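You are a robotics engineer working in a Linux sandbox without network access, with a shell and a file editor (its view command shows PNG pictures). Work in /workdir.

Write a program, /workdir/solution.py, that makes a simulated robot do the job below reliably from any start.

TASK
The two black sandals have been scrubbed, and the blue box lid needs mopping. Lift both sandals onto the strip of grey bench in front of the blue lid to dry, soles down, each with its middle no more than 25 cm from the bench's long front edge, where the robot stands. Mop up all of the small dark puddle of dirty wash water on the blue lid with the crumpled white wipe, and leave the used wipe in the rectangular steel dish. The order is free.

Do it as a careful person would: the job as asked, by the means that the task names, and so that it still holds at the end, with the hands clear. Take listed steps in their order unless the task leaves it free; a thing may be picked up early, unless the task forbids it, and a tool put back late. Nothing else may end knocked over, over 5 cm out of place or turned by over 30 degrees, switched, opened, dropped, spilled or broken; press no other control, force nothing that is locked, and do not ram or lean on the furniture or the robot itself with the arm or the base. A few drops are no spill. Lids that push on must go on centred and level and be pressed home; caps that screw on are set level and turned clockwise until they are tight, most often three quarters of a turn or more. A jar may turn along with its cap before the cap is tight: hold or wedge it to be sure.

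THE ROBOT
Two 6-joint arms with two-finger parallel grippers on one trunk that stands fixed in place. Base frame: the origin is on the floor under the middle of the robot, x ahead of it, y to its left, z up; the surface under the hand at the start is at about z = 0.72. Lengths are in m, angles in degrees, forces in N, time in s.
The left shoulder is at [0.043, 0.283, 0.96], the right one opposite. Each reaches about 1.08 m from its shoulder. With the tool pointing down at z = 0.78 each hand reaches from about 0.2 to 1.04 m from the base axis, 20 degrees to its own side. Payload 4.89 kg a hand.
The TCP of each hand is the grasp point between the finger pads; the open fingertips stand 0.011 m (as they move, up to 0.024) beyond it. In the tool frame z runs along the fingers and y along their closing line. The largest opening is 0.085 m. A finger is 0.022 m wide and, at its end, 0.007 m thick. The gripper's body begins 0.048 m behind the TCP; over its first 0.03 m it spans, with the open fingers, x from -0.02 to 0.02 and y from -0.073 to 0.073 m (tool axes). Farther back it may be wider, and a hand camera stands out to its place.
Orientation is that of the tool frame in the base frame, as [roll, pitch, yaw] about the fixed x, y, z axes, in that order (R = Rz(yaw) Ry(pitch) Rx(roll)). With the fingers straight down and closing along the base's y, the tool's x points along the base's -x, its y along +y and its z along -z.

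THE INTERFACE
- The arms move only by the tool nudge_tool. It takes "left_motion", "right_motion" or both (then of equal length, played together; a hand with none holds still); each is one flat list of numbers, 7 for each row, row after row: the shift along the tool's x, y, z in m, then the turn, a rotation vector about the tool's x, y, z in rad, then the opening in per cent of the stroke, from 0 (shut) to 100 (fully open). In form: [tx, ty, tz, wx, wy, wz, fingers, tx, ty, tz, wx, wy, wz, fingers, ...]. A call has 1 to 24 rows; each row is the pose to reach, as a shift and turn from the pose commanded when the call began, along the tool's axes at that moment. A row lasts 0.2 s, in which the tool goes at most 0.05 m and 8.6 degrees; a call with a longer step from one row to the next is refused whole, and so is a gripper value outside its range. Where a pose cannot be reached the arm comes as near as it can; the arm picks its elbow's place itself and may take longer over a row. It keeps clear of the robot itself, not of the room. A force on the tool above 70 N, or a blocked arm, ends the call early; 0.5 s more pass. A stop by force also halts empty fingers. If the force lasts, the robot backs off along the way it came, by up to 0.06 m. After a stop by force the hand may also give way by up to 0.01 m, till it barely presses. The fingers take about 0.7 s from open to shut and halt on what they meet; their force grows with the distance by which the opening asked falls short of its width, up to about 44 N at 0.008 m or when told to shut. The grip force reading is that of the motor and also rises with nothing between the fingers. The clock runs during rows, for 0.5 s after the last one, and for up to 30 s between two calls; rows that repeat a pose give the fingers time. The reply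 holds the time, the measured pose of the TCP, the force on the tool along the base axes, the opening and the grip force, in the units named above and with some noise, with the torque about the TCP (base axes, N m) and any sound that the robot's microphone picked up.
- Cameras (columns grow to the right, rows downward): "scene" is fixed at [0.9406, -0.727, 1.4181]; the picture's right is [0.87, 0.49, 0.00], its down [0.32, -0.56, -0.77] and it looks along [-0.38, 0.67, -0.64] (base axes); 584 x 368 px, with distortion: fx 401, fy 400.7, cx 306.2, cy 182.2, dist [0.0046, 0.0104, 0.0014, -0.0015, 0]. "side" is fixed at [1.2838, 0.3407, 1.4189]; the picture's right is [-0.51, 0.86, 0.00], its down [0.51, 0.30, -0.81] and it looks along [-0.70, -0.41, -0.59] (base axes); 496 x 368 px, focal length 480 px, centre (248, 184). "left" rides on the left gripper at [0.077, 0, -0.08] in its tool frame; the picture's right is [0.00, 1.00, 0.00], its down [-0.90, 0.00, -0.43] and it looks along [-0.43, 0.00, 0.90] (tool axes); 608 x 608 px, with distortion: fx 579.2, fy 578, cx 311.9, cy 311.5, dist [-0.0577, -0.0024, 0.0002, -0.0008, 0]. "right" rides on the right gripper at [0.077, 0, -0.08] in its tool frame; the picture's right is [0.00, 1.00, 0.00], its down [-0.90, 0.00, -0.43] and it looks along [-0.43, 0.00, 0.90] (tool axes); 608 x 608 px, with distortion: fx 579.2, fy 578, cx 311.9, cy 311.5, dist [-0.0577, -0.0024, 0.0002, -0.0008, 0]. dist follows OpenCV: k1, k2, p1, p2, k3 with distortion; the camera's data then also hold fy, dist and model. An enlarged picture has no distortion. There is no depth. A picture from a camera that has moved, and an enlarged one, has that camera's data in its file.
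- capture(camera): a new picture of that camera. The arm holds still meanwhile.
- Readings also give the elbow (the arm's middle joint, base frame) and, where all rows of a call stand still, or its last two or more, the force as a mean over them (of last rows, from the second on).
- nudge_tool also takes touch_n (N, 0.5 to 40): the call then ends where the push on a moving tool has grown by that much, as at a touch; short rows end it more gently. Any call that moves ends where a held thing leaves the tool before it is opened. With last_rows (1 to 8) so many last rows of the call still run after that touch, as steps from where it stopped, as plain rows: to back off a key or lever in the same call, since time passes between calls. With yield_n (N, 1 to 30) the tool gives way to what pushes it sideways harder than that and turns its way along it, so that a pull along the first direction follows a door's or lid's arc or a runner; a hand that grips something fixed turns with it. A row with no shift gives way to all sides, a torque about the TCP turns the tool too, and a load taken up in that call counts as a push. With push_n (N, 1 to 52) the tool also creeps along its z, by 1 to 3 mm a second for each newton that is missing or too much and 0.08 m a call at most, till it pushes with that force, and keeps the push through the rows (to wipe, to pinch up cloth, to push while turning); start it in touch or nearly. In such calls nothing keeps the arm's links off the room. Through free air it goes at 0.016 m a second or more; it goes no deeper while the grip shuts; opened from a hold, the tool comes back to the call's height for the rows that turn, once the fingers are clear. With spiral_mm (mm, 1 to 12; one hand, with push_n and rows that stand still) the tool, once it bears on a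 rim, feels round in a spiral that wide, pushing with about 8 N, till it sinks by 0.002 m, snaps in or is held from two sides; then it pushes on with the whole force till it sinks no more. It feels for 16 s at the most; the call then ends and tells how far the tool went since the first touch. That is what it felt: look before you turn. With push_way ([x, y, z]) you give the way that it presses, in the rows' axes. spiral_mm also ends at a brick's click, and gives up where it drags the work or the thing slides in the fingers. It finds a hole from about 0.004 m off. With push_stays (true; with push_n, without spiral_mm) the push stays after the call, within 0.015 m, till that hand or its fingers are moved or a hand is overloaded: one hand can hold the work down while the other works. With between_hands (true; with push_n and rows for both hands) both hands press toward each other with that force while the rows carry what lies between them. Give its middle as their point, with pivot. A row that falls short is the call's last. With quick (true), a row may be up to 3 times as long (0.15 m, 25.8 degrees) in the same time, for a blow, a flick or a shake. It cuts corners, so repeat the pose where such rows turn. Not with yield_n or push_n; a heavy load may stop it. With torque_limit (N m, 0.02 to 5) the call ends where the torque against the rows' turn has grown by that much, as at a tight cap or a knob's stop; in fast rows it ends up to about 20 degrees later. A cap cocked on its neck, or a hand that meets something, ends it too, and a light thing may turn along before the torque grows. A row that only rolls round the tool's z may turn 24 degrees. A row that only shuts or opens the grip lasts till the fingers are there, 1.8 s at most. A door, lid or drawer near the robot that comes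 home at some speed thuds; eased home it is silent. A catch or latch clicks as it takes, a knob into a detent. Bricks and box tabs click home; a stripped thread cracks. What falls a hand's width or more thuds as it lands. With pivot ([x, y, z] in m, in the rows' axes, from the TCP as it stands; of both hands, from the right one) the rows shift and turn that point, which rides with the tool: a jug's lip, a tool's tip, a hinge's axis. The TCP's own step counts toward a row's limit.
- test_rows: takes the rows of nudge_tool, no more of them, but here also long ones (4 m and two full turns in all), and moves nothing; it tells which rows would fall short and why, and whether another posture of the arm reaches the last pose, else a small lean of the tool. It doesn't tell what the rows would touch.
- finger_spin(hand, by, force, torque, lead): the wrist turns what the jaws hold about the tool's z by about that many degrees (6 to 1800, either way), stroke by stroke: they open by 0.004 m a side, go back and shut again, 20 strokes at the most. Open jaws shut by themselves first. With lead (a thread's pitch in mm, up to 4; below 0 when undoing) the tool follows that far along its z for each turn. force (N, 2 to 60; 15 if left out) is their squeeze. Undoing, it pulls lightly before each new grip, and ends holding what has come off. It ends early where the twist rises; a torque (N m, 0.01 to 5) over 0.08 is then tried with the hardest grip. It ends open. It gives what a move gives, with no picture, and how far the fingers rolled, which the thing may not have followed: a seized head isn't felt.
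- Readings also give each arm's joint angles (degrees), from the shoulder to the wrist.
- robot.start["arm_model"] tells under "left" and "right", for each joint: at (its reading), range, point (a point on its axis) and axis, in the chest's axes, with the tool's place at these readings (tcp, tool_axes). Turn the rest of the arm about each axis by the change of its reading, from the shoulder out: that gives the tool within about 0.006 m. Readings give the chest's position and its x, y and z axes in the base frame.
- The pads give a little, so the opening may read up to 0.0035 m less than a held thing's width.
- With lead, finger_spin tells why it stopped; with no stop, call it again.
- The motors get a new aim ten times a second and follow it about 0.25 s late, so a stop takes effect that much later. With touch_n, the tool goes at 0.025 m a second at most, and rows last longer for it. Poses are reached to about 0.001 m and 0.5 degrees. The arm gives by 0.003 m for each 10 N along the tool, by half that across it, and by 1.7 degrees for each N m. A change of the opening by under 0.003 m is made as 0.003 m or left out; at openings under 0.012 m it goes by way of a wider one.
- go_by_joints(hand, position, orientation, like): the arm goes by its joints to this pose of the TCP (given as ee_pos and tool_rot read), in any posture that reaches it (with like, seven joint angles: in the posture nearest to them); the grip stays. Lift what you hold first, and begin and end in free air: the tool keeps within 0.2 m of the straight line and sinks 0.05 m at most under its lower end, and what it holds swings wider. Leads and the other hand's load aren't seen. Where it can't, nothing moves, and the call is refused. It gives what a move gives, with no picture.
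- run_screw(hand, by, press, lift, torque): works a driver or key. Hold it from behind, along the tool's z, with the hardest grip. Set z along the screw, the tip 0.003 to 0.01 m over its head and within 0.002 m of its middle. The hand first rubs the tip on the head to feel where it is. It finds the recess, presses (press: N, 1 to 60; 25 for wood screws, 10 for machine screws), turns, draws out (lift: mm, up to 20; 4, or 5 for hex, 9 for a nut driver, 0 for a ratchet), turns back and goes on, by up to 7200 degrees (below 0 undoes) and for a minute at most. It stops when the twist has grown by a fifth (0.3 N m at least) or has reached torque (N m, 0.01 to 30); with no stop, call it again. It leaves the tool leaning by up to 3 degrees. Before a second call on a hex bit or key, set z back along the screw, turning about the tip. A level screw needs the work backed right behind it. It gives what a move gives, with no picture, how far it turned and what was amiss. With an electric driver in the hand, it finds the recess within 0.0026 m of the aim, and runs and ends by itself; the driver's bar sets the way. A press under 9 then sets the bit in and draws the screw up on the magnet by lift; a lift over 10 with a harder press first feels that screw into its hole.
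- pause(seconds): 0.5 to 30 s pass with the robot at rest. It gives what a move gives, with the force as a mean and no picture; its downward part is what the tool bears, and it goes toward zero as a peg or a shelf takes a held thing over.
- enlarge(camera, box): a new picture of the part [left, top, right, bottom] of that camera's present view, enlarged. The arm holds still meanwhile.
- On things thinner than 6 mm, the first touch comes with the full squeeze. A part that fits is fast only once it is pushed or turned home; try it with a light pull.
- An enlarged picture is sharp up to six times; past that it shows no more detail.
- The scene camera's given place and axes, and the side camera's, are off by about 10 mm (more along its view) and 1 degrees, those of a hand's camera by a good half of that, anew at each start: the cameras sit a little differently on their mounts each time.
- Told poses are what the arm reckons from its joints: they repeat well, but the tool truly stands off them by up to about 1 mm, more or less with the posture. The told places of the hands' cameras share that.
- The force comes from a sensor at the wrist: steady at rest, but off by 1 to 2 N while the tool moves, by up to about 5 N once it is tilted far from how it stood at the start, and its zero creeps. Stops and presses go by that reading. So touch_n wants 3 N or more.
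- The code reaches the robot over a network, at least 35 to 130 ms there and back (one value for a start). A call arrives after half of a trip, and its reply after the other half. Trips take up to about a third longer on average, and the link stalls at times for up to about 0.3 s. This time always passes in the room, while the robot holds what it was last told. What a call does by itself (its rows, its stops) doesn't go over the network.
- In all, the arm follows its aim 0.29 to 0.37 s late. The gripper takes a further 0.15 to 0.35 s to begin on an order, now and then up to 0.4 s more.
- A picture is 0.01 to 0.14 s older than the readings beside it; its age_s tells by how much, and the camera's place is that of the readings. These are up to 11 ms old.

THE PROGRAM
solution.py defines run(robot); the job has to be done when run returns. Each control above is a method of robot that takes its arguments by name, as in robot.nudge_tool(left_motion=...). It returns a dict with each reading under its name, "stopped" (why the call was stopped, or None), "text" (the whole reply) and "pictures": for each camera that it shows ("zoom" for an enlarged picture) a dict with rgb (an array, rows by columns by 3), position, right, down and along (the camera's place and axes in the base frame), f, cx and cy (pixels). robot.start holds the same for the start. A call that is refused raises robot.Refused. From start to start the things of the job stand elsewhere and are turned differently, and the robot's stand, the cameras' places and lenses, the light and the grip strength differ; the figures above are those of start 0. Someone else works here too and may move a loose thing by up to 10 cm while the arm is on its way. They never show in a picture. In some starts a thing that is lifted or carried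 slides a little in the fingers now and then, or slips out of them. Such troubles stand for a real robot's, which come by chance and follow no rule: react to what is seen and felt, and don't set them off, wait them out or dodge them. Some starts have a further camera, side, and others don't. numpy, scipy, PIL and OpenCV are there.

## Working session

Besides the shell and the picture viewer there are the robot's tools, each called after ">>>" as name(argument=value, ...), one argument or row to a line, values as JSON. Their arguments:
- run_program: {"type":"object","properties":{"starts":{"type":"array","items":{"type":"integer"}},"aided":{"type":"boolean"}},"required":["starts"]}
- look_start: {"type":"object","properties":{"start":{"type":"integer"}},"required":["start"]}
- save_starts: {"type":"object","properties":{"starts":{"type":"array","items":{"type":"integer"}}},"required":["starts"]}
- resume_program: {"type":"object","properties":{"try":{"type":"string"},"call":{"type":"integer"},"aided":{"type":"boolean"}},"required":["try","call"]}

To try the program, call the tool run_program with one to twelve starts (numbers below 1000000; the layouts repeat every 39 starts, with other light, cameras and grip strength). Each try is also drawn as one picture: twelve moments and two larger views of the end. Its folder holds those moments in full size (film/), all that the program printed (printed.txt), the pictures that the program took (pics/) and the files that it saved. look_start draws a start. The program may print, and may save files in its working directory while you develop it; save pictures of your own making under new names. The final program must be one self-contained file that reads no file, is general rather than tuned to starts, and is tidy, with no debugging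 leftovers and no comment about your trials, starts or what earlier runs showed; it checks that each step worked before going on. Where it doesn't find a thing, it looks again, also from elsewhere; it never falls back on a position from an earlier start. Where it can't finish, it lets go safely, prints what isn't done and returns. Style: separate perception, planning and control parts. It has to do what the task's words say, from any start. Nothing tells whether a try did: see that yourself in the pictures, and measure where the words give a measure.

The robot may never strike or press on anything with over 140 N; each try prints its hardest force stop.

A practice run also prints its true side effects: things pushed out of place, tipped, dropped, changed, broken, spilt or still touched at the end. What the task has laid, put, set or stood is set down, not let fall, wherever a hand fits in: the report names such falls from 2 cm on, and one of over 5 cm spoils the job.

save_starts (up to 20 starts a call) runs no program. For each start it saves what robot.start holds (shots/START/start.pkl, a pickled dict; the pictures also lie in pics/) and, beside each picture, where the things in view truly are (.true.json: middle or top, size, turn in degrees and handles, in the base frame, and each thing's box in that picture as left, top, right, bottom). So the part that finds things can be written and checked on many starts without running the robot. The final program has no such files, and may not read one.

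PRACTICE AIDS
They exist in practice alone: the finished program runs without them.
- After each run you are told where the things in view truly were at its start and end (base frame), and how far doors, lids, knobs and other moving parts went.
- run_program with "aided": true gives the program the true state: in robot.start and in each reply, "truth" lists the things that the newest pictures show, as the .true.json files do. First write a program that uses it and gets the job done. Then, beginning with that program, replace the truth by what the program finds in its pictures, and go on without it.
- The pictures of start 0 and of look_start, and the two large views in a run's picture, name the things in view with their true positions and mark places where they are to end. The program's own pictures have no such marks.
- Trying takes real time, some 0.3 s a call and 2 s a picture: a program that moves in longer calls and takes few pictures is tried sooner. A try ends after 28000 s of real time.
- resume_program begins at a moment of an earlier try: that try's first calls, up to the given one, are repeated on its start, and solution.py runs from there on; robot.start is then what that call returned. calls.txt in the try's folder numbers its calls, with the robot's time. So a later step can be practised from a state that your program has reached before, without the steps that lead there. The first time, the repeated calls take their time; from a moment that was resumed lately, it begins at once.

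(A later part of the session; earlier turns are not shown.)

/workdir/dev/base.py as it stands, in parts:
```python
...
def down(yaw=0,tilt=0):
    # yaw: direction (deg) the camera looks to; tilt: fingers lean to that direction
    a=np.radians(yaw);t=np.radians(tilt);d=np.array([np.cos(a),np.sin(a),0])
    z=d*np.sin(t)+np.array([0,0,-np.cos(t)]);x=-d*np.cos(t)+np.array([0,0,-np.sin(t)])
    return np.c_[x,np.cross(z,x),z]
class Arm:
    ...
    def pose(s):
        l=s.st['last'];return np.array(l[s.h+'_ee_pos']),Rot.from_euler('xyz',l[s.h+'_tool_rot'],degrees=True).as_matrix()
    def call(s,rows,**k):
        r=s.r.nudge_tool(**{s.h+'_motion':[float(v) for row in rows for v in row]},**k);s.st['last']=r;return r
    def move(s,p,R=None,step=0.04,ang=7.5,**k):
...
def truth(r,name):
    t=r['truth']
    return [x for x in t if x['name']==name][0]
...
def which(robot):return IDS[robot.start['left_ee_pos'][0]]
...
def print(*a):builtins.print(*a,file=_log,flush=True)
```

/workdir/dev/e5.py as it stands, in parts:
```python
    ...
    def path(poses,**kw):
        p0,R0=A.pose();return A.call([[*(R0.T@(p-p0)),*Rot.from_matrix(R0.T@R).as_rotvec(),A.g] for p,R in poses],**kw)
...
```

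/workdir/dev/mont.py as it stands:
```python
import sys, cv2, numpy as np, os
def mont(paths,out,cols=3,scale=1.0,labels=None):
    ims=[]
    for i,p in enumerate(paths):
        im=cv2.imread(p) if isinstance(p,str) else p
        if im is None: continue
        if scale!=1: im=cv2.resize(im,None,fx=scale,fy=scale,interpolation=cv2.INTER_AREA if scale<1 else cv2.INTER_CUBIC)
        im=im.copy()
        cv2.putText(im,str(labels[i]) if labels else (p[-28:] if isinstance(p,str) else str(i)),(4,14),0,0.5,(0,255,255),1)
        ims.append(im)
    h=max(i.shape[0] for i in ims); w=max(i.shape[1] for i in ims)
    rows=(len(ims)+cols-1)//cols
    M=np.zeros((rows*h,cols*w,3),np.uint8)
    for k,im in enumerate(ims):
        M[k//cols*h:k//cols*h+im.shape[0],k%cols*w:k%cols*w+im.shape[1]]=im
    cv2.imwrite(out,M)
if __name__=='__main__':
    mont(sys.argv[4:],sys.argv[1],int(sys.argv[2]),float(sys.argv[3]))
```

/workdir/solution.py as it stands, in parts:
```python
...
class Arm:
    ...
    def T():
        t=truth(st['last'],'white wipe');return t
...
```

View /workdir/view/a.png

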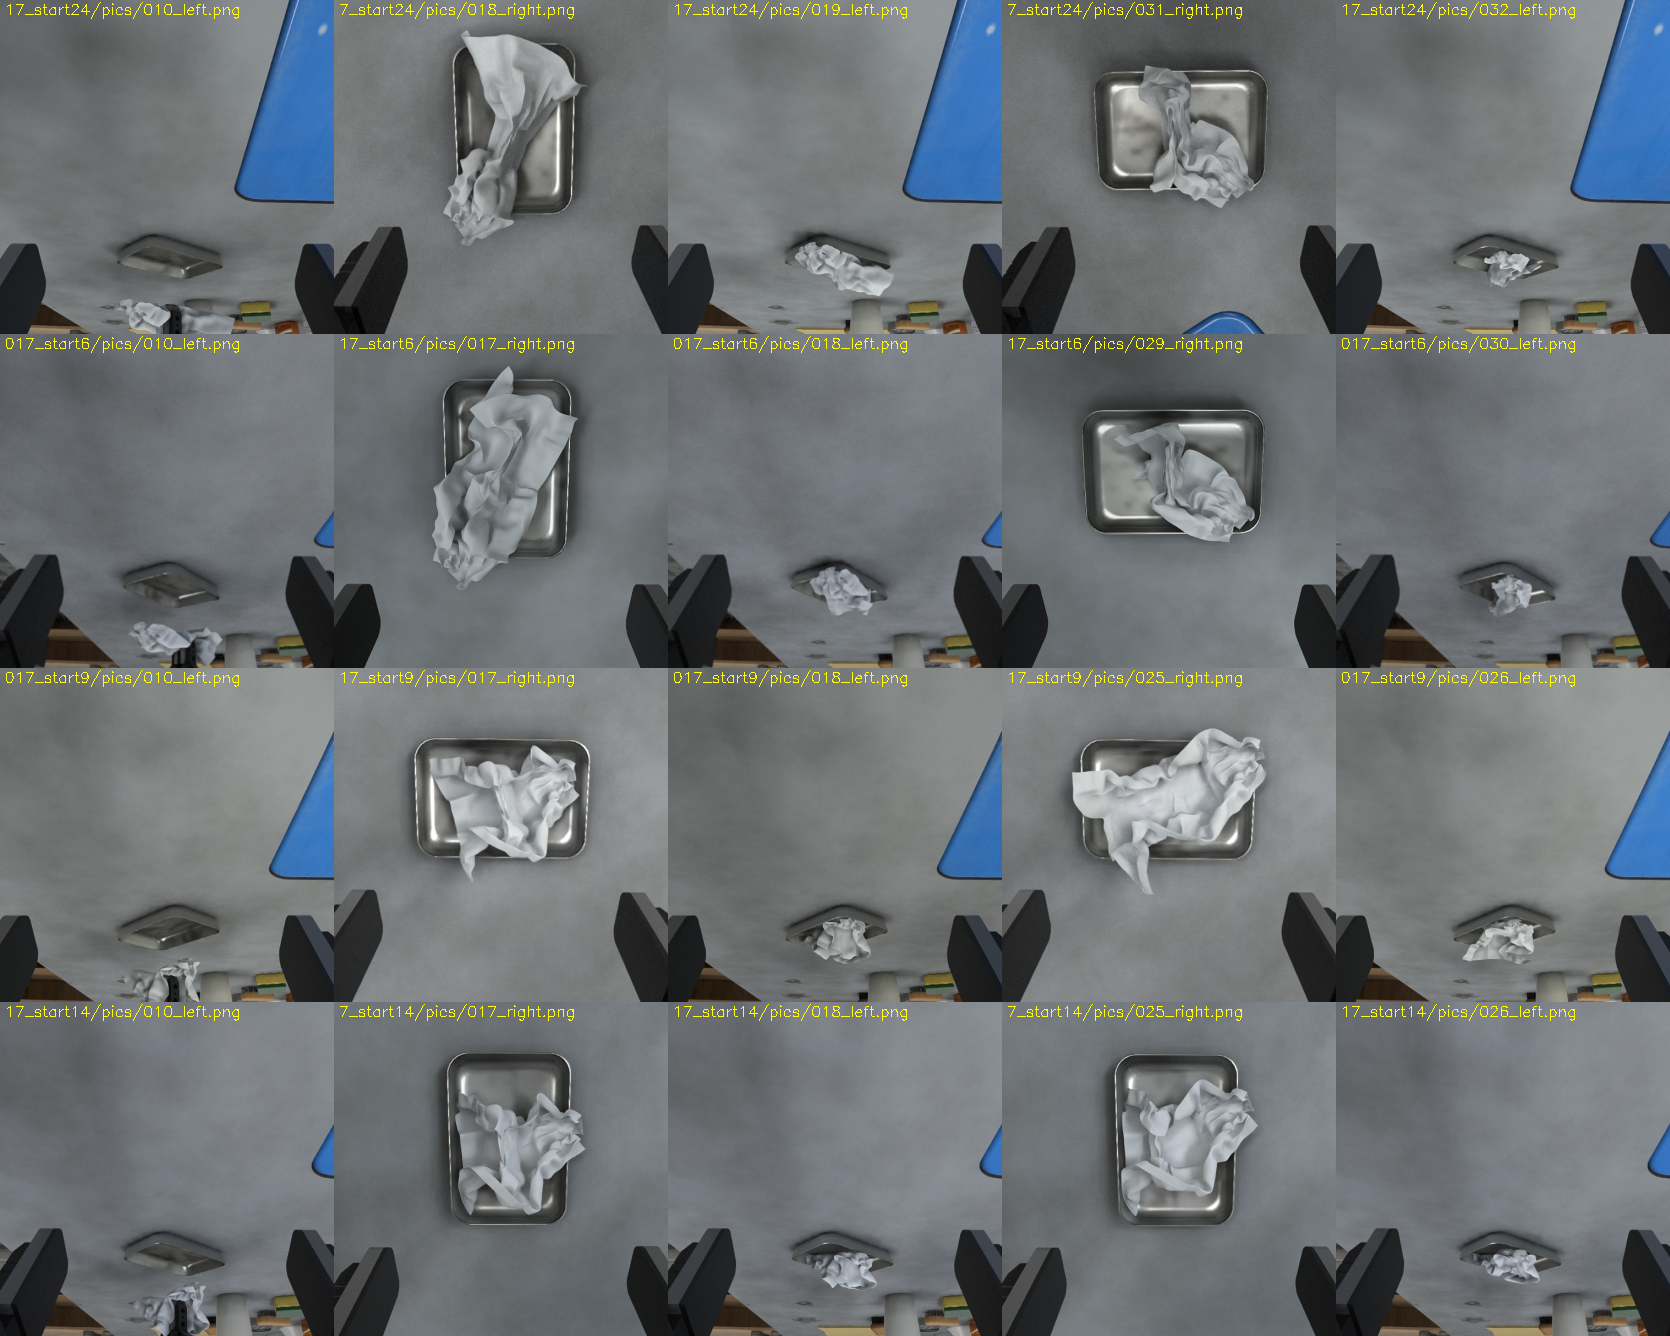

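```bash
cd /workdir && python3 -c "
import pickle
s=pickle.load(open('shots/0/start.pkl','rb'))
for k,v in s.items():
    if k not in('pictures','text','arm_model'):print(k,v)
for h in('left','right'):
    m=s['arm_model'][h]
    for k,v in m.items():
        if isinstance(v,list) and isinstance(v[0],dict):
            for j in v:print(j)
        else:print(k,v)
print({k:v for k,v in s['pictures']['left'].items() if k!='rgb'})
"; cat dev/fitshape.py
```

```text
stopped None
clock 0.0
left_ee_pos [0.6527, 0.2107, 1.0369]
left_tool_rot [-180.0, 0.0, 180.0]
left_wrist_force [0.0, 0.0, 0.0]
left_ft_torque [0.0, 0.0, 0.0]
left_gripper_width 0.0852
left_finger_force 0.1
left_joint angles [7.1, 18.0, 0.0, 84.5, 102.6, 90.0, 7.2]
left_elbow [0.1899, 0.3971, 1.3642]
right_ee_pos [0.5642, -0.233, 1.0176]
right_tool_rot [180.0, 0.0, -180.0]
right_wrist_force [0.0, 0.0, 0.0]
right_ft_torque [0.0, 0.0, 0.0]
right_gripper_width 0.0852
right_finger_force 0.0
right_joint angles [5.9, 6.5, 0.0, 101.7, 108.2, 90.0, 5.9]
right_elbow [0.1071, -0.408, 1.382]
chest position [-0.0002, 0.0002, 0.9602]
chest axes [[1.0, -0.0002, 0.0], [0.0002, 1.0, 0.0], [0.0, 0.0, 1.0]]
at [7.12, 18.02, 0.0, 84.55, 102.57, 89.99, 7.16]
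range [[-170.0, 170.0], [-95.0, 112.0], [0.0, 0.0], [2.0, 164.0], [-66.0, 273.0], [-170.0, 170.0], [-175.0, 175.0]]
point [[0.06, 0.42, 0.0], [0.0429, 0.2831, 0.0], [0.0429, 0.2831, 0.0], [0.1896, 0.3968, 0.4042], [0.5692, 0.3493, 0.3189], [0.5535, 0.2233, 0.3189], [0.6527, 0.2109, 0.2189]]
axis [[0.0, 0.0, -1.0], [0.1239, 0.9923, 0.0], [0.0, 0.0, 0.0], [0.1239, 0.9923, 0.0], [-0.1239, -0.9923, 0.0], [0.9923, -0.1239, 0.0], [0.0001, 0.0002, 1.0]]
slides [False, False, False, False, False, False, False]
tcp [0.6527, 0.2109, 0.0768]
tool_axes [[-1.0, -0.0007, 0.0001], [-0.0007, 1.0, -0.0002], [-0.0001, -0.0002, -1.0]]
at [5.91, 6.54, 0.0, 101.68, 108.23, 90.01, 5.88]
range [[-170.0, 170.0], [-95.0, 112.0], [0.0, 0.0], [2.0, 164.0], [-66.0, 273.0], [-170.0, 170.0], [-175.0, 175.0]]
point [[0.06, -0.42, 0.0], [0.0458, -0.2827, 0.0], [0.0458, -0.2827, 0.0], [0.1074, -0.4081, 0.4222], [0.4778, -0.3697, 0.2997], [0.4647, -0.2434, 0.2997], [0.5642, -0.2331, 0.1997]]
axis [[0.0, 0.0, 1.0], [-0.103, 0.9947, 0.0], [0.0, 0.0, 0.0], [-0.103, 0.9947, 0.0], [0.103, -0.9947, 0.0], [-0.9947, -0.103, -0.0002], [0.0002, -0.0002, -1.0]]
slides [False, False, False, False, False, False, False]
tcp [0.5642, -0.2331, 0.0576]
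tool_axes [[-1.0, -0.0005, -0.0002], [-0.0005, 1.0, -0.0002], [0.0002, -0.0002, -1.0]]
{'position': array([0.5762, 0.2104, 1.1168]), 'right': array([-1.5e-03,  1.0e+00, -1.0e-04]), 'down': array([0.9028, 0.0015, 0.4301]), 'along': array([ 4.301e-01,  5.000e-04, -9.028e-01]), 'f': 579.2, 'cx': 311.9, 'cy': 311.5, 'fy': 578.0, 'dist': array([-0.0577, -0.0024,  0.0002, -0.0008,  0.    ]), 'model': 'radial', 'age_s': 0.034}
import numpy as np,cv2,pickle,sys
from scipy.spatial.transform import Rotation as Rot
from scipy.optimize import least_squares
from scipy.interpolate import PchipInterpolator
sys.path.insert(0,'dev');from mont import mont
np.set_printoptions(precision=4,suppress=True,linewidth=150)
V=pickle.load(open('runs/003_start0/views.pkl','rb'))[:10]
C=np.array([0.716,0.209,0.72]);Y=Rot.from_euler('z',136,degrees=True).as_matrix()
def proj(p,X,e):
    R=np.c_[p['right'],p['down'],p['along']];o=p['position']+R@e[:3];R=R@Rot.from_rotvec(e[3:6]).as_matrix()
    q=(X-o)@R;x=q[:,0]/q[:,2];y=q[:,1]/q[:,2];r2=x*x+y*y;k1,k2,p1,p2,k3=p['dist'];s=1+k1*r2+k2*r2*r2
    return np.c_[p['f']*(x*s+2*p1*x*y+p2*(r2+2*x*x))+p['cx'],p['fy']*(y*s+p1*(r2+2*y*y)+2*p2*x*y)+p['cy']]
XS=np.array([-.135,-.132,-.122,-.105,-.08,-.04,0,.045,.08,.105,.122,.132,.135])
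w0=np.array([.004,.016,.029,.038,.041,.041,.046,.051,.048,.04,.028,.014,.004])
def parts(q):
    wl,wr=q[:13],q[13:26];t=q[26];rib=q[27:43].reshape(4,4);n=q[43];z0=q[44];
    xs=np.interp(np.linspace(0,12,37),np.arange(13),XS)
    l=PchipInterpolator(XS,wl)(xs);r=PchipInterpolator(XS,wr)(xs)
    out=[]
    for a,b in[(0,16),(15,19),(18,37)]:
        P=np.r_[np.c_[xs[a:b],l[a:b]],np.c_[xs[a:b],-r[a:b]]]
        out.append(np.r_[np.c_[P,np.full(len(P),.002)],np.c_[P,np.full(len(P),t)]])
    th=np.linspace(0,np.pi,31);cs=np.sign(np.cos(th))*abs(np.cos(th))**(2/n);sn=abs(np.sin(th))**(2/n)
    rings=[np.c_[np.full(31,x),y+a*cs,z0+(h-z0)*sn] for x,y,a,h in rib]
    for i in range(3):out.append(np.r_[rings[i],rings[i+1]])
    return out
def sd(pts,poly):
    h=poly[cv2.convexHull(poly.astype(np.float32),returnPoints=False)[:,0]]
    e=np.roll(h,-1,0)-h;L=np.hypot(*e.T);ok=L>1e-6;nrm=np.c_[e[:,1],-e[:,0]][ok]/L[ok,None]
    return ((pts[:,None]-h[ok][None])*nrm[None]).sum(2).max(1)
q0=np.r_[w0,w0,.022,[-.043,0,.044,.078],[0,0,.047,.07],[.04,0,.053,.063],[.083,0,.052,.055],2.6,.015]
conts=[];vis=[]
for p in V:
    im=cv2.GaussianBlur(p['rgb'].astype(np.float32),(0,0),.8)
    blue=im[...,2]-im[...,0];mx=im.max(2)
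    m=((mx<62)).astype(np.uint8)
    roi=np.zeros(m.shape,np.uint8)
    for P in parts(q0):cv2.fillConvexPoly(roi,cv2.convexHull(proj(p,P@Y.T+C,np.zeros(6)).astype(np.int32)),1)
    m=m*cv2.dilate(roi,np.ones((41,41)));m|=cv2.erode(roi,np.ones((41,41)))
    m=cv2.morphologyEx(m,cv2.MORPH_OPEN,np.ones((3,3)))
    c=max(cv2.findContours(m,cv2.RETR_EXTERNAL,cv2.CHAIN_APPROX_NONE)[0],key=cv2.contourArea)[::4,0].astype(float)
    conts.append(c)
def res(v):
    e,q=v[:6],v[6:];PP=[P@Y.T+C for P in parts(q)];r=[]
    for p,c in zip(V,conts):r.append(np.min([sd(c,proj(p,P,e)) for P in PP],0))
    return np.r_[np.concatenate(r),e[:3]/.005,e[3:]/.01,(q-q0)[:43]/.01,(q[43]-2.6),(q[44]-.015)/.01]
s=least_squares(res,np.r_[np.zeros(6),q0],loss='cauchy',f_scale=1.5,x_scale=np.r_[np.full(49,.005),.5,.005],max_nfev=40)
e,q=s.x[:6],s.x[6:];print(e,np.median(abs(s.fun)));print(XS,q[:13],q[13:26],q[26],q[27:43].reshape(4,4),q[43:],sep='\n')
for p,c in zip(V,conts):
    im=(np.clip(p['rgb'][...,::-1]/200.,0,1)**.7*255).astype(np.uint8).copy()
    for P in parts(q):cv2.polylines(im,[cv2.convexHull(proj(p,P@Y.T+C,e).round().astype(np.int32))],True,(0,0,255))
    for x,y in c.astype(int):im[y,x]=(0,255,0)
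    vis.append(im)
mont(vis[2:8],'view/a.png',3)
```

```bash
mkdir -p /workdir/src && cd /workdir && cat > dev/c1.py <<'EOF'
def ray(pic,uv):
    K=np.array([[pic['f'],0,pic['cx']],[0,pic.get('fy',pic['f']),pic['cy']],[0,0,1.]])
    n=cv2.undistortPoints(np.array(uv,float).reshape(-1,1,2),K,np.array(pic.get('dist',[0]*5),float)).reshape(-1,2)
    return n[:,:1]*np.array(pic['right'])+n[:,1:]*np.array(pic['down'])+np.array(pic['along'])
def run(robot):
    st={'last':robot.start};k=which(robot)
    arms={h:Arm(robot,h,st) for h in('left','right')};yaws={'left':0,'right':0};tilts={'left':0,'right':0};V=[]
    def go(h,p,yaw,tilt):
        A=arms[h];p0,R0=A.pose();y0,t0=yaws[h],tilts[h]
        n=int(np.ceil(max(np.linalg.norm(p-p0)/.045,(abs(yaw-y0)+abs(tilt-t0))/8,1)));path=[(p0+(p-p0)*i/n,down(y0+(yaw-y0)*i/n,t0+(tilt-t0)*i/n)) for i in range(1,n+1)]
        for i in range(0,n,18):
            p0,R0=A.pose()
            try:A.call([[*(R0.T@(q-p0)),*Rot.from_matrix(R0.T@R).as_rotvec(),100] for q,R in path[i:i+18]])
            except robot.Refused as e:print('refused',e);A.move(*path[min(i+17,n-1)])
        yaws[h]=yaw;tilts[h]=tilt;e=np.linalg.norm(A.pose()[0]-p)
        if e>.004:print('short',h,p,yaw,tilt,e,st['last']['stopped'],st['last']['text'][:300])
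    def look(h,xy,dist,yaw,tilt,tag):
        R=down(yaw,tilt);ax=R@[-.43,0,.903];p=np.array([*xy,.72])-dist*ax-R@[.077,0,-.08]
        go(h,p,yaw,tilt);r=robot.capture(camera=h);V.append((tag,h,r['pictures'][h],r['truth']))
    b=truth(robot.start,'bench front')['top'];P=np.array([.684+b[0]-.378,.03+b[1]-.12])
    if k==0:
        r=robot.test_rows(right_motion=[-.1,0,0,0,0,0,100,-.6,0,0,0,0,0,100,0,0,0,0,0,3.1,100,0,.5,0,0,0,0,100]);print(r)
        r=robot.test_rows(right_motion=[-.1,0,0,0,0,0,100]);print(r)
    go('right',np.array([.45,-.45,1.1]),0,0)
    for h,s in(('left',1),('right',-1)):
        o=.1 if s>0 else 0
        look(h,(.38,.28*s+o*.5),.55,0,-15,'survey')
        if s<0:look(h,(.62,-.55),.55,60,-20,'survey')
        look(h,(.85,.2*s+o),.55,-130*s,-20,'survey')
        for (dx,dy),d,yaw,tilt in[((0,0),.45,-150*s,-25),((0.0,0),.24,-150*s,-10),((0,0),.26,-90*s,10),((0.04,0.04),.26,-30*s,-20),((-0.03,-.03),.28,30*s,5)]:
            look(h,P+[dx,dy],d,yaw,tilt,'cal')
        go(h,np.array([.45,.45*s,1.1]),0,0)
    pickle.dump(V,open('views.pkl','wb'));print(st['last']['clock'])
EOF
cat dev/base.py dev/c1.py > solution.py
```

```text
(no output)
```

>>> run_program(
  starts=[0,3,8,17,19,21,25,12],
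  aided=true,
)

```text
start 0: the program ran to its end; ended at 49 s after 36 calls; force stops 0; side effects: none; picture: runs/018_start0/film.png
truly, at the start (base frame, m): black right sandal middle [0.716, 0.209, 0.76], turned 136.0 degrees; bench front top [0.378, 0.12, 0.72], turned -90.0 degrees; black left sandal middle [0.901, -0.095, 0.76], turned 173.0 degrees; white wipe middle [0.759, -0.385, 0.731], its own corners [[0.755, -0.305, 0.727], [0.687, -0.45, 0.722], [0.801, -0.483, 0.72], [0.78, -0.311, 0.725]], 61% lying open; steel dish for used swabs middle [0.364, -0.24, 0.729], turned 131.0 degrees; steel pump dish middle [0.93, 0.192, 0.815], slid to -0.0 (shut 0.0, open 0.006); steel pump collar middle [0.93, 0.192, 0.768], turned -81.0 degrees; pale blue toothbrush middle [0.72, 0.4, 0.727], turned 0.0 degrees; cotton swab middle [0.868, 0.339, 0.747], turned -74.0 degrees; cotton swab middle [0.867, 0.334, 0.741], turned -66.0 degrees; cotton swab middle [0.865, 0.345, 0.743], turned -99.0 degrees; cotton swab middle [0.87, 0.344, 0.743], turned -99.0 degrees; cotton swab middle [0.871, 0.336, 0.741], turned -66.0 degrees; cotton swab middle [0.871, 0.33, 0.735], turned -51.0 degrees; cotton swab middle [0.876, 0.347, 0.746], turned -99.0 degrees; cotton swab middle [0.875, 0.34, 0.741], turned -66.0 degrees
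truly, at the end (base frame, m): black right sandal middle [0.716, 0.209, 0.76], turned 136.0 degrees; bench front top [0.378, 0.12, 0.72], turned -90.0 degrees; black left sandal middle [0.901, -0.095, 0.76], turned 173.0 degrees; white wipe middle [0.759, -0.385, 0.731], its own corners [[0.755, -0.305, 0.727], [0.687, -0.45, 0.722], [0.801, -0.483, 0.72], [0.78, -0.311, 0.725]], 61% lying open; steel dish for used swabs middle [0.364, -0.24, 0.729], turned 131.0 degrees; yellow hand brush middle [0.44, 0.5, 0.732], turned -90.0 degrees; cream brush cup middle [0.61, -0.62, 0.768], turned -90.0 degrees; yellow tape roll middle [0.38, 0.65, 0.735], turned -90.0 degrees
truly, parts that move: steel pump dish slides from 0 (shut) to 6 (open) mm: -0 at the start, -0 to -0 on the way, -0 at the end

start 3: the program ran to its end; ended at 49 s after 34 calls; force stops 0; side effects: none; picture: runs/018_start3/film.png
truly, at the start (base frame, m): black right sandal middle [0.766, 0.309, 0.76], turned 136.0 degrees; bench front top [0.428, 0.22, 0.72], turned -90.0 degrees; black left sandal middle [0.98, -0.052, 0.76], turned 128.0 degrees; white wipe middle [0.809, -0.285, 0.731], its own corners [[0.805, -0.205, 0.727], [0.737, -0.35, 0.722], [0.851, -0.383, 0.72], [0.83, -0.211, 0.725]], 61% lying open; steel dish for used swabs middle [0.515, -0.15, 0.729], turned -150.0 degrees; pale blue toothbrush middle [0.77, 0.5, 0.727], turned 0.0 degrees; yellow hand brush middle [0.49, 0.6, 0.732], turned -90.0 degrees; cotton swab middle [0.918, 0.439, 0.747], turned -74.0 degrees; cotton swab middle [0.915, 0.445, 0.743], turned -99.0 degrees; cotton swab middle [0.917, 0.434, 0.741], turned -66.0 degrees; cotton swab middle [0.92, 0.444, 0.743], turned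 -99.0 degrees; cotton swab middle [0.921, 0.436, 0.741], turned -66.0 degrees; cotton swab middle [0.917, 0.449, 0.738], turned -112.0 degrees; cotton swab middle [0.926, 0.447, 0.746], turned -99.0 degrees; cotton swab middle [0.921, 0.43, 0.735], turned -51.0 degrees; cotton swab middle [0.925, 0.44, 0.741], turned -66.0 degrees
truly, at the end (base frame, m): black right sandal middle [0.766, 0.309, 0.76], turned 136.0 degrees; bench front top [0.428, 0.22, 0.72], turned -90.0 degrees; black left sandal middle [0.98, -0.052, 0.76], turned 128.0 degrees; white wipe middle [0.809, -0.285, 0.731], its own corners [[0.805, -0.205, 0.727], [0.737, -0.35, 0.722], [0.851, -0.383, 0.72], [0.83, -0.211, 0.725]], 61% lying open; steel dish for used swabs middle [0.515, -0.15, 0.729], turned -150.0 degrees; yellow hand brush middle [0.49, 0.6, 0.732], turned -90.0 degrees; cream brush cup middle [0.66, -0.52, 0.768], turned -90.0 degrees
truly, parts that move: steel pump dish slides from 0 (shut) to 6 (open) mm: -0 at the start, -0 to -0 on the way, -0 at the end

start 8: the program ran to its end; ended at 48 s after 34 calls; force stops 0; side effects: none; picture: runs/018_start8/film.png
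truly, at the start (base frame, m): black right sandal middle [0.716, 0.259, 0.76], turned 136.0 degrees; bench front top [0.378, 0.17, 0.72], turned -90.0 degrees; black left sandal middle [0.813, -0.058, 0.76], turned -6.0 degrees; white wipe middle [0.759, -0.335, 0.731], its own corners [[0.755, -0.255, 0.727], [0.687, -0.401, 0.722], [0.801, -0.433, 0.72], [0.78, -0.261, 0.725]], 62% lying open; steel dish for used swabs middle [0.655, -0.254, 0.729], turned 173.0 degrees; cream brush cup middle [0.61, -0.57, 0.768], turned -90.0 degrees; pale blue toothbrush middle [0.72, 0.45, 0.727], turned 0.0 degrees; sponge middle [0.75, -0.61, 0.736]; steel pump dish middle [0.93, 0.242, 0.815], slid to -0.0 (shut 0.0, open 0.006); steel pump collar middle [0.93, 0.242, 0.768], turned -81.0 degrees; cotton swab middle [0.868, 0.389, 0.747], turned -74.0 degrees; cotton swab middle [0.865, 0.395, 0.743], turned -99.0 degrees; cotton swab middle [0.867, 0.384, 0.741], turned -66.0 degrees; cotton swab middle [0.87, 0.394, 0.743], turned -99.0 degrees; cotton swab middle [0.871, 0.386, 0.741], turned -66.0 degrees; cotton swab middle [0.871, 0.38, 0.735], turned -51.0 degrees
truly, at the end (base frame, m): black right sandal middle [0.746, 0.201, 0.76], turned 136.0 degrees; bench front top [0.378, 0.17, 0.72], turned -90.0 degrees; black left sandal middle [0.813, -0.058, 0.76], turned -6.0 degrees; white wipe middle [0.759, -0.335, 0.731], its own corners [[0.755, -0.255, 0.727], [0.687, -0.401, 0.722], [0.801, -0.433, 0.72], [0.78, -0.261, 0.725]], 62% lying open; steel dish for used swabs middle [0.655, -0.254, 0.729], turned 173.0 degrees; yellow hand brush middle [0.44, 0.55, 0.732], turned -90.0 degrees; cream brush cup middle [0.61, -0.57, 0.768], turned -90.0 degrees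; yellow tape roll middle [0.38, 0.7, 0.735], turned -90.0 degrees
truly, parts that move: steel pump dish slides from 0 (shut) to 6 (open) mm: -0 at the start, -0 to -0 on the way, -0 at the end

start 17: the program ran to its end; ended at 50 s after 34 calls; force stops 0; side effects: none; picture: runs/018_start17/film.png
truly, at the start (base frame, m): black right sandal middle [0.731, 0.323, 0.76], turned -92.0 degrees; bench front top [0.378, 0.22, 0.72], turned -90.0 degrees; black left sandal middle [0.913, -0.038, 0.76], turned 119.0 degrees; white wipe middle [0.759, -0.285, 0.731], its own corners [[0.755, -0.205, 0.727], [0.687, -0.35, 0.722], [0.801, -0.383, 0.72], [0.78, -0.211, 0.725]], 61% lying open; steel dish for used swabs middle [0.507, -0.263, 0.729], turned -48.0 degrees; cream brush cup middle [0.61, -0.52, 0.768], turned -90.0 degrees; steel pump dish middle [0.93, 0.292, 0.815], slid to -0.0 (shut 0.0, open 0.006); pale blue toothbrush middle [0.72, 0.5, 0.727], turned 0.0 degrees; steel pump collar middle [0.93, 0.292, 0.768], turned -81.0 degrees
truly, at the end (base frame, m): black right sandal middle [0.677, 0.33, 0.76], turned -96.0 degrees; bench front top [0.378, 0.22, 0.72], turned -90.0 degrees; black left sandal middle [0.913, -0.038, 0.76], turned 119.0 degrees; white wipe middle [0.759, -0.285, 0.731], its own corners [[0.755, -0.205, 0.727], [0.687, -0.35, 0.722], [0.801, -0.383, 0.72], [0.78, -0.211, 0.725]], 61% lying open; steel dish for used swabs middle [0.507, -0.263, 0.729], turned -48.0 degrees; cream brush cup middle [0.61, -0.52, 0.768], turned -90.0 degrees; yellow hand brush middle [0.44, 0.6, 0.732], turned -90.0 degrees
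truly, parts that move: steel pump dish slides from 0 (shut) to 6 (open) mm: -0 at the start, -0 to -0 on the way, -0 at the end

start 19: the program ran to its end; ended at 47 s after 34 calls; force stops 0; side effects: none; picture: runs/018_start19/film.png
truly, at the start (base frame, m): black right sandal middle [0.716, 0.259, 0.76], turned 136.0 degrees; bench front top [0.378, 0.17, 0.72], turned -90.0 degrees; black left sandal middle [0.906, -0.045, 0.76], turned 166.0 degrees; white wipe middle [0.759, -0.335, 0.731], its own corners [[0.755, -0.255, 0.727], [0.687, -0.4, 0.722], [0.801, -0.433, 0.72], [0.78, -0.261, 0.725]], 61% lying open; steel dish for used swabs middle [0.462, -0.067, 0.729], turned -14.0 degrees; pale blue toothbrush middle [0.72, 0.45, 0.727], turned 0.0 degrees; yellow hand brush middle [0.44, 0.55, 0.732], turned -90.0 degrees; steel pump dish middle [0.93, 0.242, 0.815], slid to -0.0 (shut 0.0, open 0.006); cotton swab middle [0.868, 0.389, 0.747], turned -74.0 degrees; cotton swab middle [0.865, 0.395, 0.743], turned -99.0 degrees; cotton swab middle [0.867, 0.384, 0.741], turned -66.0 degrees; steel pump collar middle [0.93, 0.242, 0.768], turned -81.0 degrees; cotton swab middle [0.87, 0.394, 0.743], turned -99.0 degrees; cotton swab middle [0.871, 0.386, 0.741], turned -66.0 degrees; cotton swab middle [0.871, 0.38, 0.735], turned -51.0 degrees; cotton swab middle [0.867, 0.399, 0.738], turned -112.0 degrees
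truly, at the end (base frame, m): black right sandal middle [0.716, 0.259, 0.76], turned 136.0 degrees; bench front top [0.378, 0.17, 0.72], turned -90.0 degrees; black left sandal middle [0.906, -0.045, 0.76], turned 166.0 degrees; white wipe middle [0.759, -0.335, 0.731], its own corners [[0.755, -0.255, 0.727], [0.687, -0.4, 0.722], [0.801, -0.433, 0.72], [0.78, -0.261, 0.725]], 61% lying open; steel dish for used swabs middle [0.462, -0.067, 0.729], turned -14.0 degrees; yellow hand brush middle [0.44, 0.55, 0.732], turned -90.0 degrees; cream brush cup middle [0.61, -0.57, 0.768], turned -90.0 degrees; yellow tape roll middle [0.38, 0.7, 0.735], turned -90.0 degrees
truly, parts that move: steel pump dish slides from 0 (shut) to 6 (open) mm: -0 at the start, -0 to -0 on the way, -0 at the end

start 21: the program ran to its end; ended at 50 s after 34 calls; force stops 0; side effects: none; picture: runs/018_start21/film.png
truly, at the start (base frame, m): black right sandal middle [0.716, 0.209, 0.76], turned 136.0 degrees; bench front top [0.378, 0.12, 0.72], turned -90.0 degrees; black left sandal middle [0.809, -0.068, 0.76], turned -93.0 degrees; white wipe middle [0.759, -0.385, 0.731], its own corners [[0.755, -0.305, 0.727], [0.687, -0.45, 0.722], [0.801, -0.483, 0.72], [0.78, -0.311, 0.725]], 61% lying open; steel dish for used swabs middle [0.423, -0.144, 0.729], turned 152.0 degrees; pale blue toothbrush middle [0.72, 0.4, 0.727], turned 0.0 degrees; cotton swab middle [0.868, 0.339, 0.747], turned -74.0 degrees; cotton swab middle [0.865, 0.345, 0.743], turned -99.0 degrees; cotton swab middle [0.87, 0.344, 0.743], turned -99.0 degrees; cotton swab middle [0.867, 0.334, 0.741], turned -66.0 degrees; cotton swab middle [0.876, 0.347, 0.746], turned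 -99.0 degrees; cotton swab middle [0.867, 0.349, 0.738], turned -112.0 degrees; cotton swab middle [0.871, 0.336, 0.741], turned -66.0 degrees; cotton swab middle [0.875, 0.34, 0.741], turned -66.0 degrees; cotton swab middle [0.881, 0.348, 0.746], turned -99.0 degrees; cotton swab middle [0.872, 0.349, 0.738], turned -112.0 degrees
truly, at the end (base frame, m): black right sandal middle [0.716, 0.209, 0.76], turned 136.0 degrees; bench front top [0.378, 0.12, 0.72], turned -90.0 degrees; black left sandal middle [0.809, -0.068, 0.76], turned -93.0 degrees; white wipe middle [0.759, -0.385, 0.731], its own corners [[0.755, -0.305, 0.727], [0.687, -0.45, 0.722], [0.801, -0.483, 0.72], [0.78, -0.311, 0.725]], 61% lying open; steel dish for used swabs middle [0.423, -0.144, 0.729], turned 152.0 degrees; yellow hand brush middle [0.44, 0.5, 0.732], turned -90.0 degrees; cream brush cup middle [0.61, -0.62, 0.768], turned -90.0 degrees; yellow tape roll middle [0.38, 0.65, 0.735], turned -90.0 degrees
truly, parts that move: steel pump dish slides from 0 (shut) to 6 (open) mm: -0 at the start, -0 to -0 on the way, -0 at the end

start 25: the program ran to its end; ended at 51 s after 34 calls; force stops 0; side effects: none; picture: runs/018_start25/film.png
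truly, at the start (base frame, m): black right sandal middle [0.716, 0.259, 0.76], turned 136.0 degrees; bench front top [0.378, 0.17, 0.72], turned -90.0 degrees; black left sandal middle [0.948, -0.074, 0.76], turned 90.0 degrees; white wipe middle [0.759, -0.335, 0.731], its own corners [[0.755, -0.255, 0.727], [0.687, -0.4, 0.722], [0.801, -0.433, 0.72], [0.78, -0.261, 0.725]], 61% lying open; steel dish for used swabs middle [0.444, -0.293, 0.729], turned 150.0 degrees; pale blue toothbrush middle [0.72, 0.45, 0.727], turned 0.0 degrees; cotton swab middle [0.868, 0.389, 0.747], turned -74.0 degrees; cotton swab middle [0.865, 0.395, 0.743], turned -99.0 degrees; cotton swab middle [0.87, 0.394, 0.743], turned -99.0 degrees; cotton swab middle [0.867, 0.384, 0.741], turned -66.0 degrees; cotton swab middle [0.876, 0.397, 0.746], turned -99.0 degrees; cotton swab middle [0.871, 0.386, 0.741], turned -66.0 degrees; cotton swab middle [0.867, 0.399, 0.738], turned -112.0 degrees; cotton swab middle [0.881, 0.398, 0.746], turned -99.0 degrees; cotton swab middle [0.875, 0.39, 0.741], turned -66.0 degrees; cotton swab middle [0.887, 0.396, 0.749], turned -68.0 degrees
truly, at the end (base frame, m): black right sandal middle [0.716, 0.259, 0.76], turned 136.0 degrees; bench front top [0.378, 0.17, 0.72], turned -90.0 degrees; black left sandal middle [0.948, -0.074, 0.76], turned 90.0 degrees; white wipe middle [0.759, -0.335, 0.731], its own corners [[0.755, -0.255, 0.727], [0.687, -0.4, 0.722], [0.801, -0.433, 0.72], [0.78, -0.261, 0.725]], 61% lying open; steel dish for used swabs middle [0.444, -0.293, 0.729], turned 150.0 degrees; yellow hand brush middle [0.44, 0.55, 0.732], turned -90.0 degrees; cream brush cup middle [0.61, -0.57, 0.768], turned -90.0 degrees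; yellow tape roll middle [0.38, 0.7, 0.735], turned -90.0 degrees
truly, parts that move: steel pump dish slides from 0 (shut) to 6 (open) mm: -0 at the start, -0 to -0 on the way, -0 at the end

start 12: the program ran to its end; ended at 49 s after 34 calls; force stops 0; side effects: none; picture: runs/018_start12/film.png
truly, at the start (base frame, m): black right sandal middle [0.716, 0.209, 0.76], turned 136.0 degrees; bench front top [0.378, 0.12, 0.72], turned -90.0 degrees; black left sandal middle [0.93, -0.248, 0.76], turned 114.0 degrees; white wipe middle [0.759, -0.385, 0.731], its own corners [[0.755, -0.305, 0.727], [0.687, -0.45, 0.722], [0.801, -0.483, 0.72], [0.78, -0.311, 0.725]], 61% lying open; steel dish for used swabs middle [0.567, -0.507, 0.729], turned 18.0 degrees; cream brush cup middle [0.61, -0.62, 0.768], turned -90.0 degrees; pale blue toothbrush middle [0.72, 0.4, 0.727], turned 0.0 degrees; yellow hand brush middle [0.44, 0.5, 0.732], turned -90.0 degrees
truly, at the end (base frame, m): black right sandal middle [0.716, 0.209, 0.76], turned 136.0 degrees; bench front top [0.378, 0.12, 0.72], turned -90.0 degrees; black left sandal middle [0.93, -0.248, 0.76], turned 114.0 degrees; white wipe middle [0.759, -0.385, 0.731], its own corners [[0.755, -0.305, 0.727], [0.687, -0.45, 0.722], [0.801, -0.483, 0.72], [0.78, -0.311, 0.725]], 61% lying open; steel dish for used swabs middle [0.567, -0.507, 0.729], turned 18.0 degrees; yellow hand brush middle [0.44, 0.5, 0.732], turned -90.0 degrees; cream brush cup middle [0.61, -0.62, 0.768], turned -90.0 degrees; yellow tape roll middle [0.38, 0.65, 0.735], turned -90.0 degrees
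truly, parts that move: steel pump dish slides from 0 (shut) to 6 (open) mm: -0 at the start, -0 to -0 on the way, -0 at the end
```

```bash
cd /workdir; cat runs/018_start*/log.txt | cut -c1-900; python3 dev/mont.py view/a.png 5 0.55 $(ls runs/018_start3/pics/*.png | grep -v /000_)
```

```text
{'stopped': None, 'text': 'right hand would fall short: row 2, 3, 4 (row 2: joint 3 at its end (1 is at the shoulder); short by 0.252 m and 0.0 degrees; no clear posture reaches the last pose from here; it does with the tool turned by [30.0, 0.0, 0.0] degrees about the base axes)', 'right hand would fall short': 'row 2, 3, 4 (row 2: joint 3 at its end (1 is at the shoulder); short by 0.252 m and 0.0 degrees; no clear posture reaches the last pose from here; it does with the tool turned by [30.0, 0.0, 0.0] degrees about the base axes)', 'truth': [{'name': 'black right sandal', 'centre': [0.716, 0.209, 0.76], 'size': [0.27, 0.108, 0.079], 'yaw': 136.0, 'tilt': 0, 'foot_top_z': [0.72, 0.799]}, {'name': 'bench front', 'top': [0.378, 0.12, 0.72], 'size': [1.28, 0.26], 'yaw': -90.0}, {'name': 'black left sandal', 'centre': [0.901, -0.095, 0.76], 'size': [0.27, 0.108, 0.079], 'yaw': 173.0, 'til
{'stopped': None, 'text': 'every row is in reach', 'every row is in reach': '', 'truth': [{'name': 'black right sandal', 'centre': [0.716, 0.209, 0.76], 'size': [0.27, 0.108, 0.079], 'yaw': 136.0, 'tilt': 0, 'foot_top_z': [0.72, 0.799]}, {'name': 'bench front', 'top': [0.378, 0.12, 0.72], 'size': [1.28, 0.26], 'yaw': -90.0}, {'name': 'black left sandal', 'centre': [0.901, -0.095, 0.76], 'size': [0.27, 0.108, 0.079], 'yaw': 173.0, 'tilt': 0, 'foot_top_z': [0.72, 0.799]}, {'name': 'white wipe', 'centre': [0.759, -0.385, 0.731], 'corners': [[0.791, -0.33, 0.724], [0.755, -0.305, 0.727], [0.687, -0.45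, 0.722], [0.801, -0.483, 0.72]], 'top_z': 0.75, 'own_corners': [[0.755, -0.305, 0.727], [0.687, -0.45, 0.722], [0.801, -0.483, 0.72], [0.78, -0.311, 0.725]], 'lies_open': 0.61}, {'name': 'steel dish for used swabs', 'centre': [0.364, -0.24, 0.729], 'size': [0.13, 0.09, 0.018], 'yaw': 131.0, 'ti
short right [0.7415 0.0801 0.8773] 30 -20 0.013452763570773673 None clock: 42.9
left_ee_pos: [0.4506, 0.4502, 1.0997]
left_tool_rot: [-179.8, 0.2, -180.0]
left_wrist_force: [0.0, 0.0, 0.4]
left_ft_torque: [-0.01, 0.01, 0.0]
left_gripper_width: 0.0852
left_finger_force: 0.0
left_joint angles: [-24.6, -16.9, 0.0, 110.6, 93.7, 89.7, -24.6]
left_elbow: [-0.05, 0.3621, 1
refused row 1 steps farther than a row can; nothing moved
49.1
short right [0.7415 0.0801 0.8773] 30 -20 0.013579411364829937 None clock: 42.2
left_ee_pos: [0.4511, 0.4488, 1.1013]
left_tool_rot: [179.8, 0.0, 180.0]
left_wrist_force: [0.2, -0.5, -0.2]
left_ft_torque: [0.09, 0.04, 0.01]
left_gripper_width: 0.0853
left_finger_force: 0.0
left_joint angles: [-24.0, -16.8, 0.0, 110.2, 93.5, 90.2, -24.0]
left_elbow: [-0.0491, 0.364, 
refused row 1 steps farther than a row can; nothing moved
48.5
short left [0.8547 0.3057 1.1661] -130 -20 0.004399241710653896 None clock: 8.5
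left_ee_pos: [0.8552, 0.3057, 1.1617]
left_tool_rot: [-179.6, -19.4, 49.9]
left_wrist_force: [0.9, -0.7, -0.2]
left_ft_torque: [0.11, 0.11, 0.04]
left_gripper_width: 0.0851
left_finger_force: 0.0
left_joint angles: [3.3, 39.9, 0.0, 37.7, 89.3, 105.7, -128.4]
left_elbow: [0.3321, 0.397, 1.
short right [0.7415 0.1801 0.8773] 30 -20 0.04308888015707743 None clock: 43.0
left_ee_pos: [0.4504, 0.4493, 1.1011]
left_tool_rot: [180.0, -0.1, 179.9]
left_wrist_force: [0.5, -0.6, -0.6]
left_ft_torque: [0.09, 0.09, -0.01]
left_gripper_width: 0.0851
left_finger_force: 0.0
left_joint angles: [-24.3, -16.8, 0.0, 110.3, 93.4, 90.1, -24.3]
left_elbow: [-0.0488, 0.363
refused row 1 steps farther than a row can; nothing moved
49.7
short right [0.7415 0.1301 0.8773] 30 -20 0.027481432080513624 None clock: 40.5
left_ee_pos: [0.4506, 0.4494, 1.1012]
left_tool_rot: [179.9, 0.2, 179.9]
left_wrist_force: [0.2, -0.1, 0.3]
left_ft_torque: [0.03, 0.03, -0.01]
left_gripper_width: 0.0853
left_finger_force: 0.1
left_joint angles: [-24.3, -17.0, 0.0, 110.4, 93.6, 90.1, -24.4]
left_elbow: [-0.0501, 0.363, 
refused row 1 steps farther than a row can; nothing moved
46.7
short left [0.8547 0.3057 1.1661] -130 -20 0.0044329715774132855 None clock: 8.6
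left_ee_pos: [0.8552, 0.3062, 1.1617]
left_tool_rot: [-179.5, -19.6, 49.6]
left_wrist_force: [-0.2, -1.1, 0.1]
left_ft_torque: [0.12, -0.03, 0.03]
left_gripper_width: 0.0853
left_finger_force: 0.0
left_joint angles: [3.3, 39.9, 0.0, 37.9, 89.4, 105.9, -128.6]
left_elbow: [0.3321, 0.3972, 
short right [0.7415 0.0801 0.8773] 30 -20 0.013600303489480306 None clock: 43.7
left_ee_pos: [0.4496, 0.4493, 1.099]
left_tool_rot: [-179.9, 0.0, -180.0]
left_wrist_force: [-0.4, -0.1, -0.3]
left_ft_torque: [0.02, -0.06, 0.02]
left_gripper_width: 0.0853
left_finger_force: 0.1
left_joint angles: [-24.4, -17.0, 0.0, 110.7, 93.7, 89.9, -24.4]
left_elbow: [-0.05, 0.3619
refused row 1 steps farther than a row can; nothing moved
49.9
short right [0.7415 0.1301 0.8773] 30 -20 0.027631703067064133 None clock: 44.5
left_ee_pos: [0.4522, 0.4502, 1.101]
left_tool_rot: [-180.0, 0.0, 179.8]
left_wrist_force: [0.0, -0.1, -0.2]
left_ft_torque: [0.01, 0.0, 0.01]
left_gripper_width: 0.085
left_finger_force: 0.1
left_joint angles: [-24.3, -16.6, 0.0, 110.1, 93.5, 90.0, -24.5]
left_elbow: [-0.0479, 0.3642, 1
refused row 1 steps farther than a row can; nothing moved
51.1
short right [0.7915 0.1801 0.8773] 30 -20 0.06151848202736611 None clock: 41.4
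left_ee_pos: [0.4505, 0.4488, 1.1014]
left_tool_rot: [179.9, -0.4, 180.0]
left_wrist_force: [0.3, 0.1, 0.6]
left_ft_torque: [-0.01, 0.03, -0.01]
left_gripper_width: 0.0851
left_finger_force: 0.0
left_joint angles: [-24.1, -16.6, 0.0, 110.0, 93.1, 90.2, -24.1]
left_elbow: [-0.0481, 0.364,
refused row 1 steps farther than a row can; nothing moved
48.9
short right [0.7415 0.1301 0.8773] 30 -20 0.027595515931828844 None clock: 41.7
left_ee_pos: [0.4498, 0.4501, 1.0995]
left_tool_rot: [180.0, 0.0, -179.7]
left_wrist_force: [-0.3, 0.7, -0.3]
left_ft_torque: [-0.11, -0.05, -0.01]
left_gripper_width: 0.0851
left_finger_force: 0.1
left_joint angles: [-24.5, -17.0, 0.0, 110.6, 93.7, 90.0, -24.2]
left_elbow: [-0.0499, 0.3
refused row 1 steps farther than a row can; nothing moved
48.1
```

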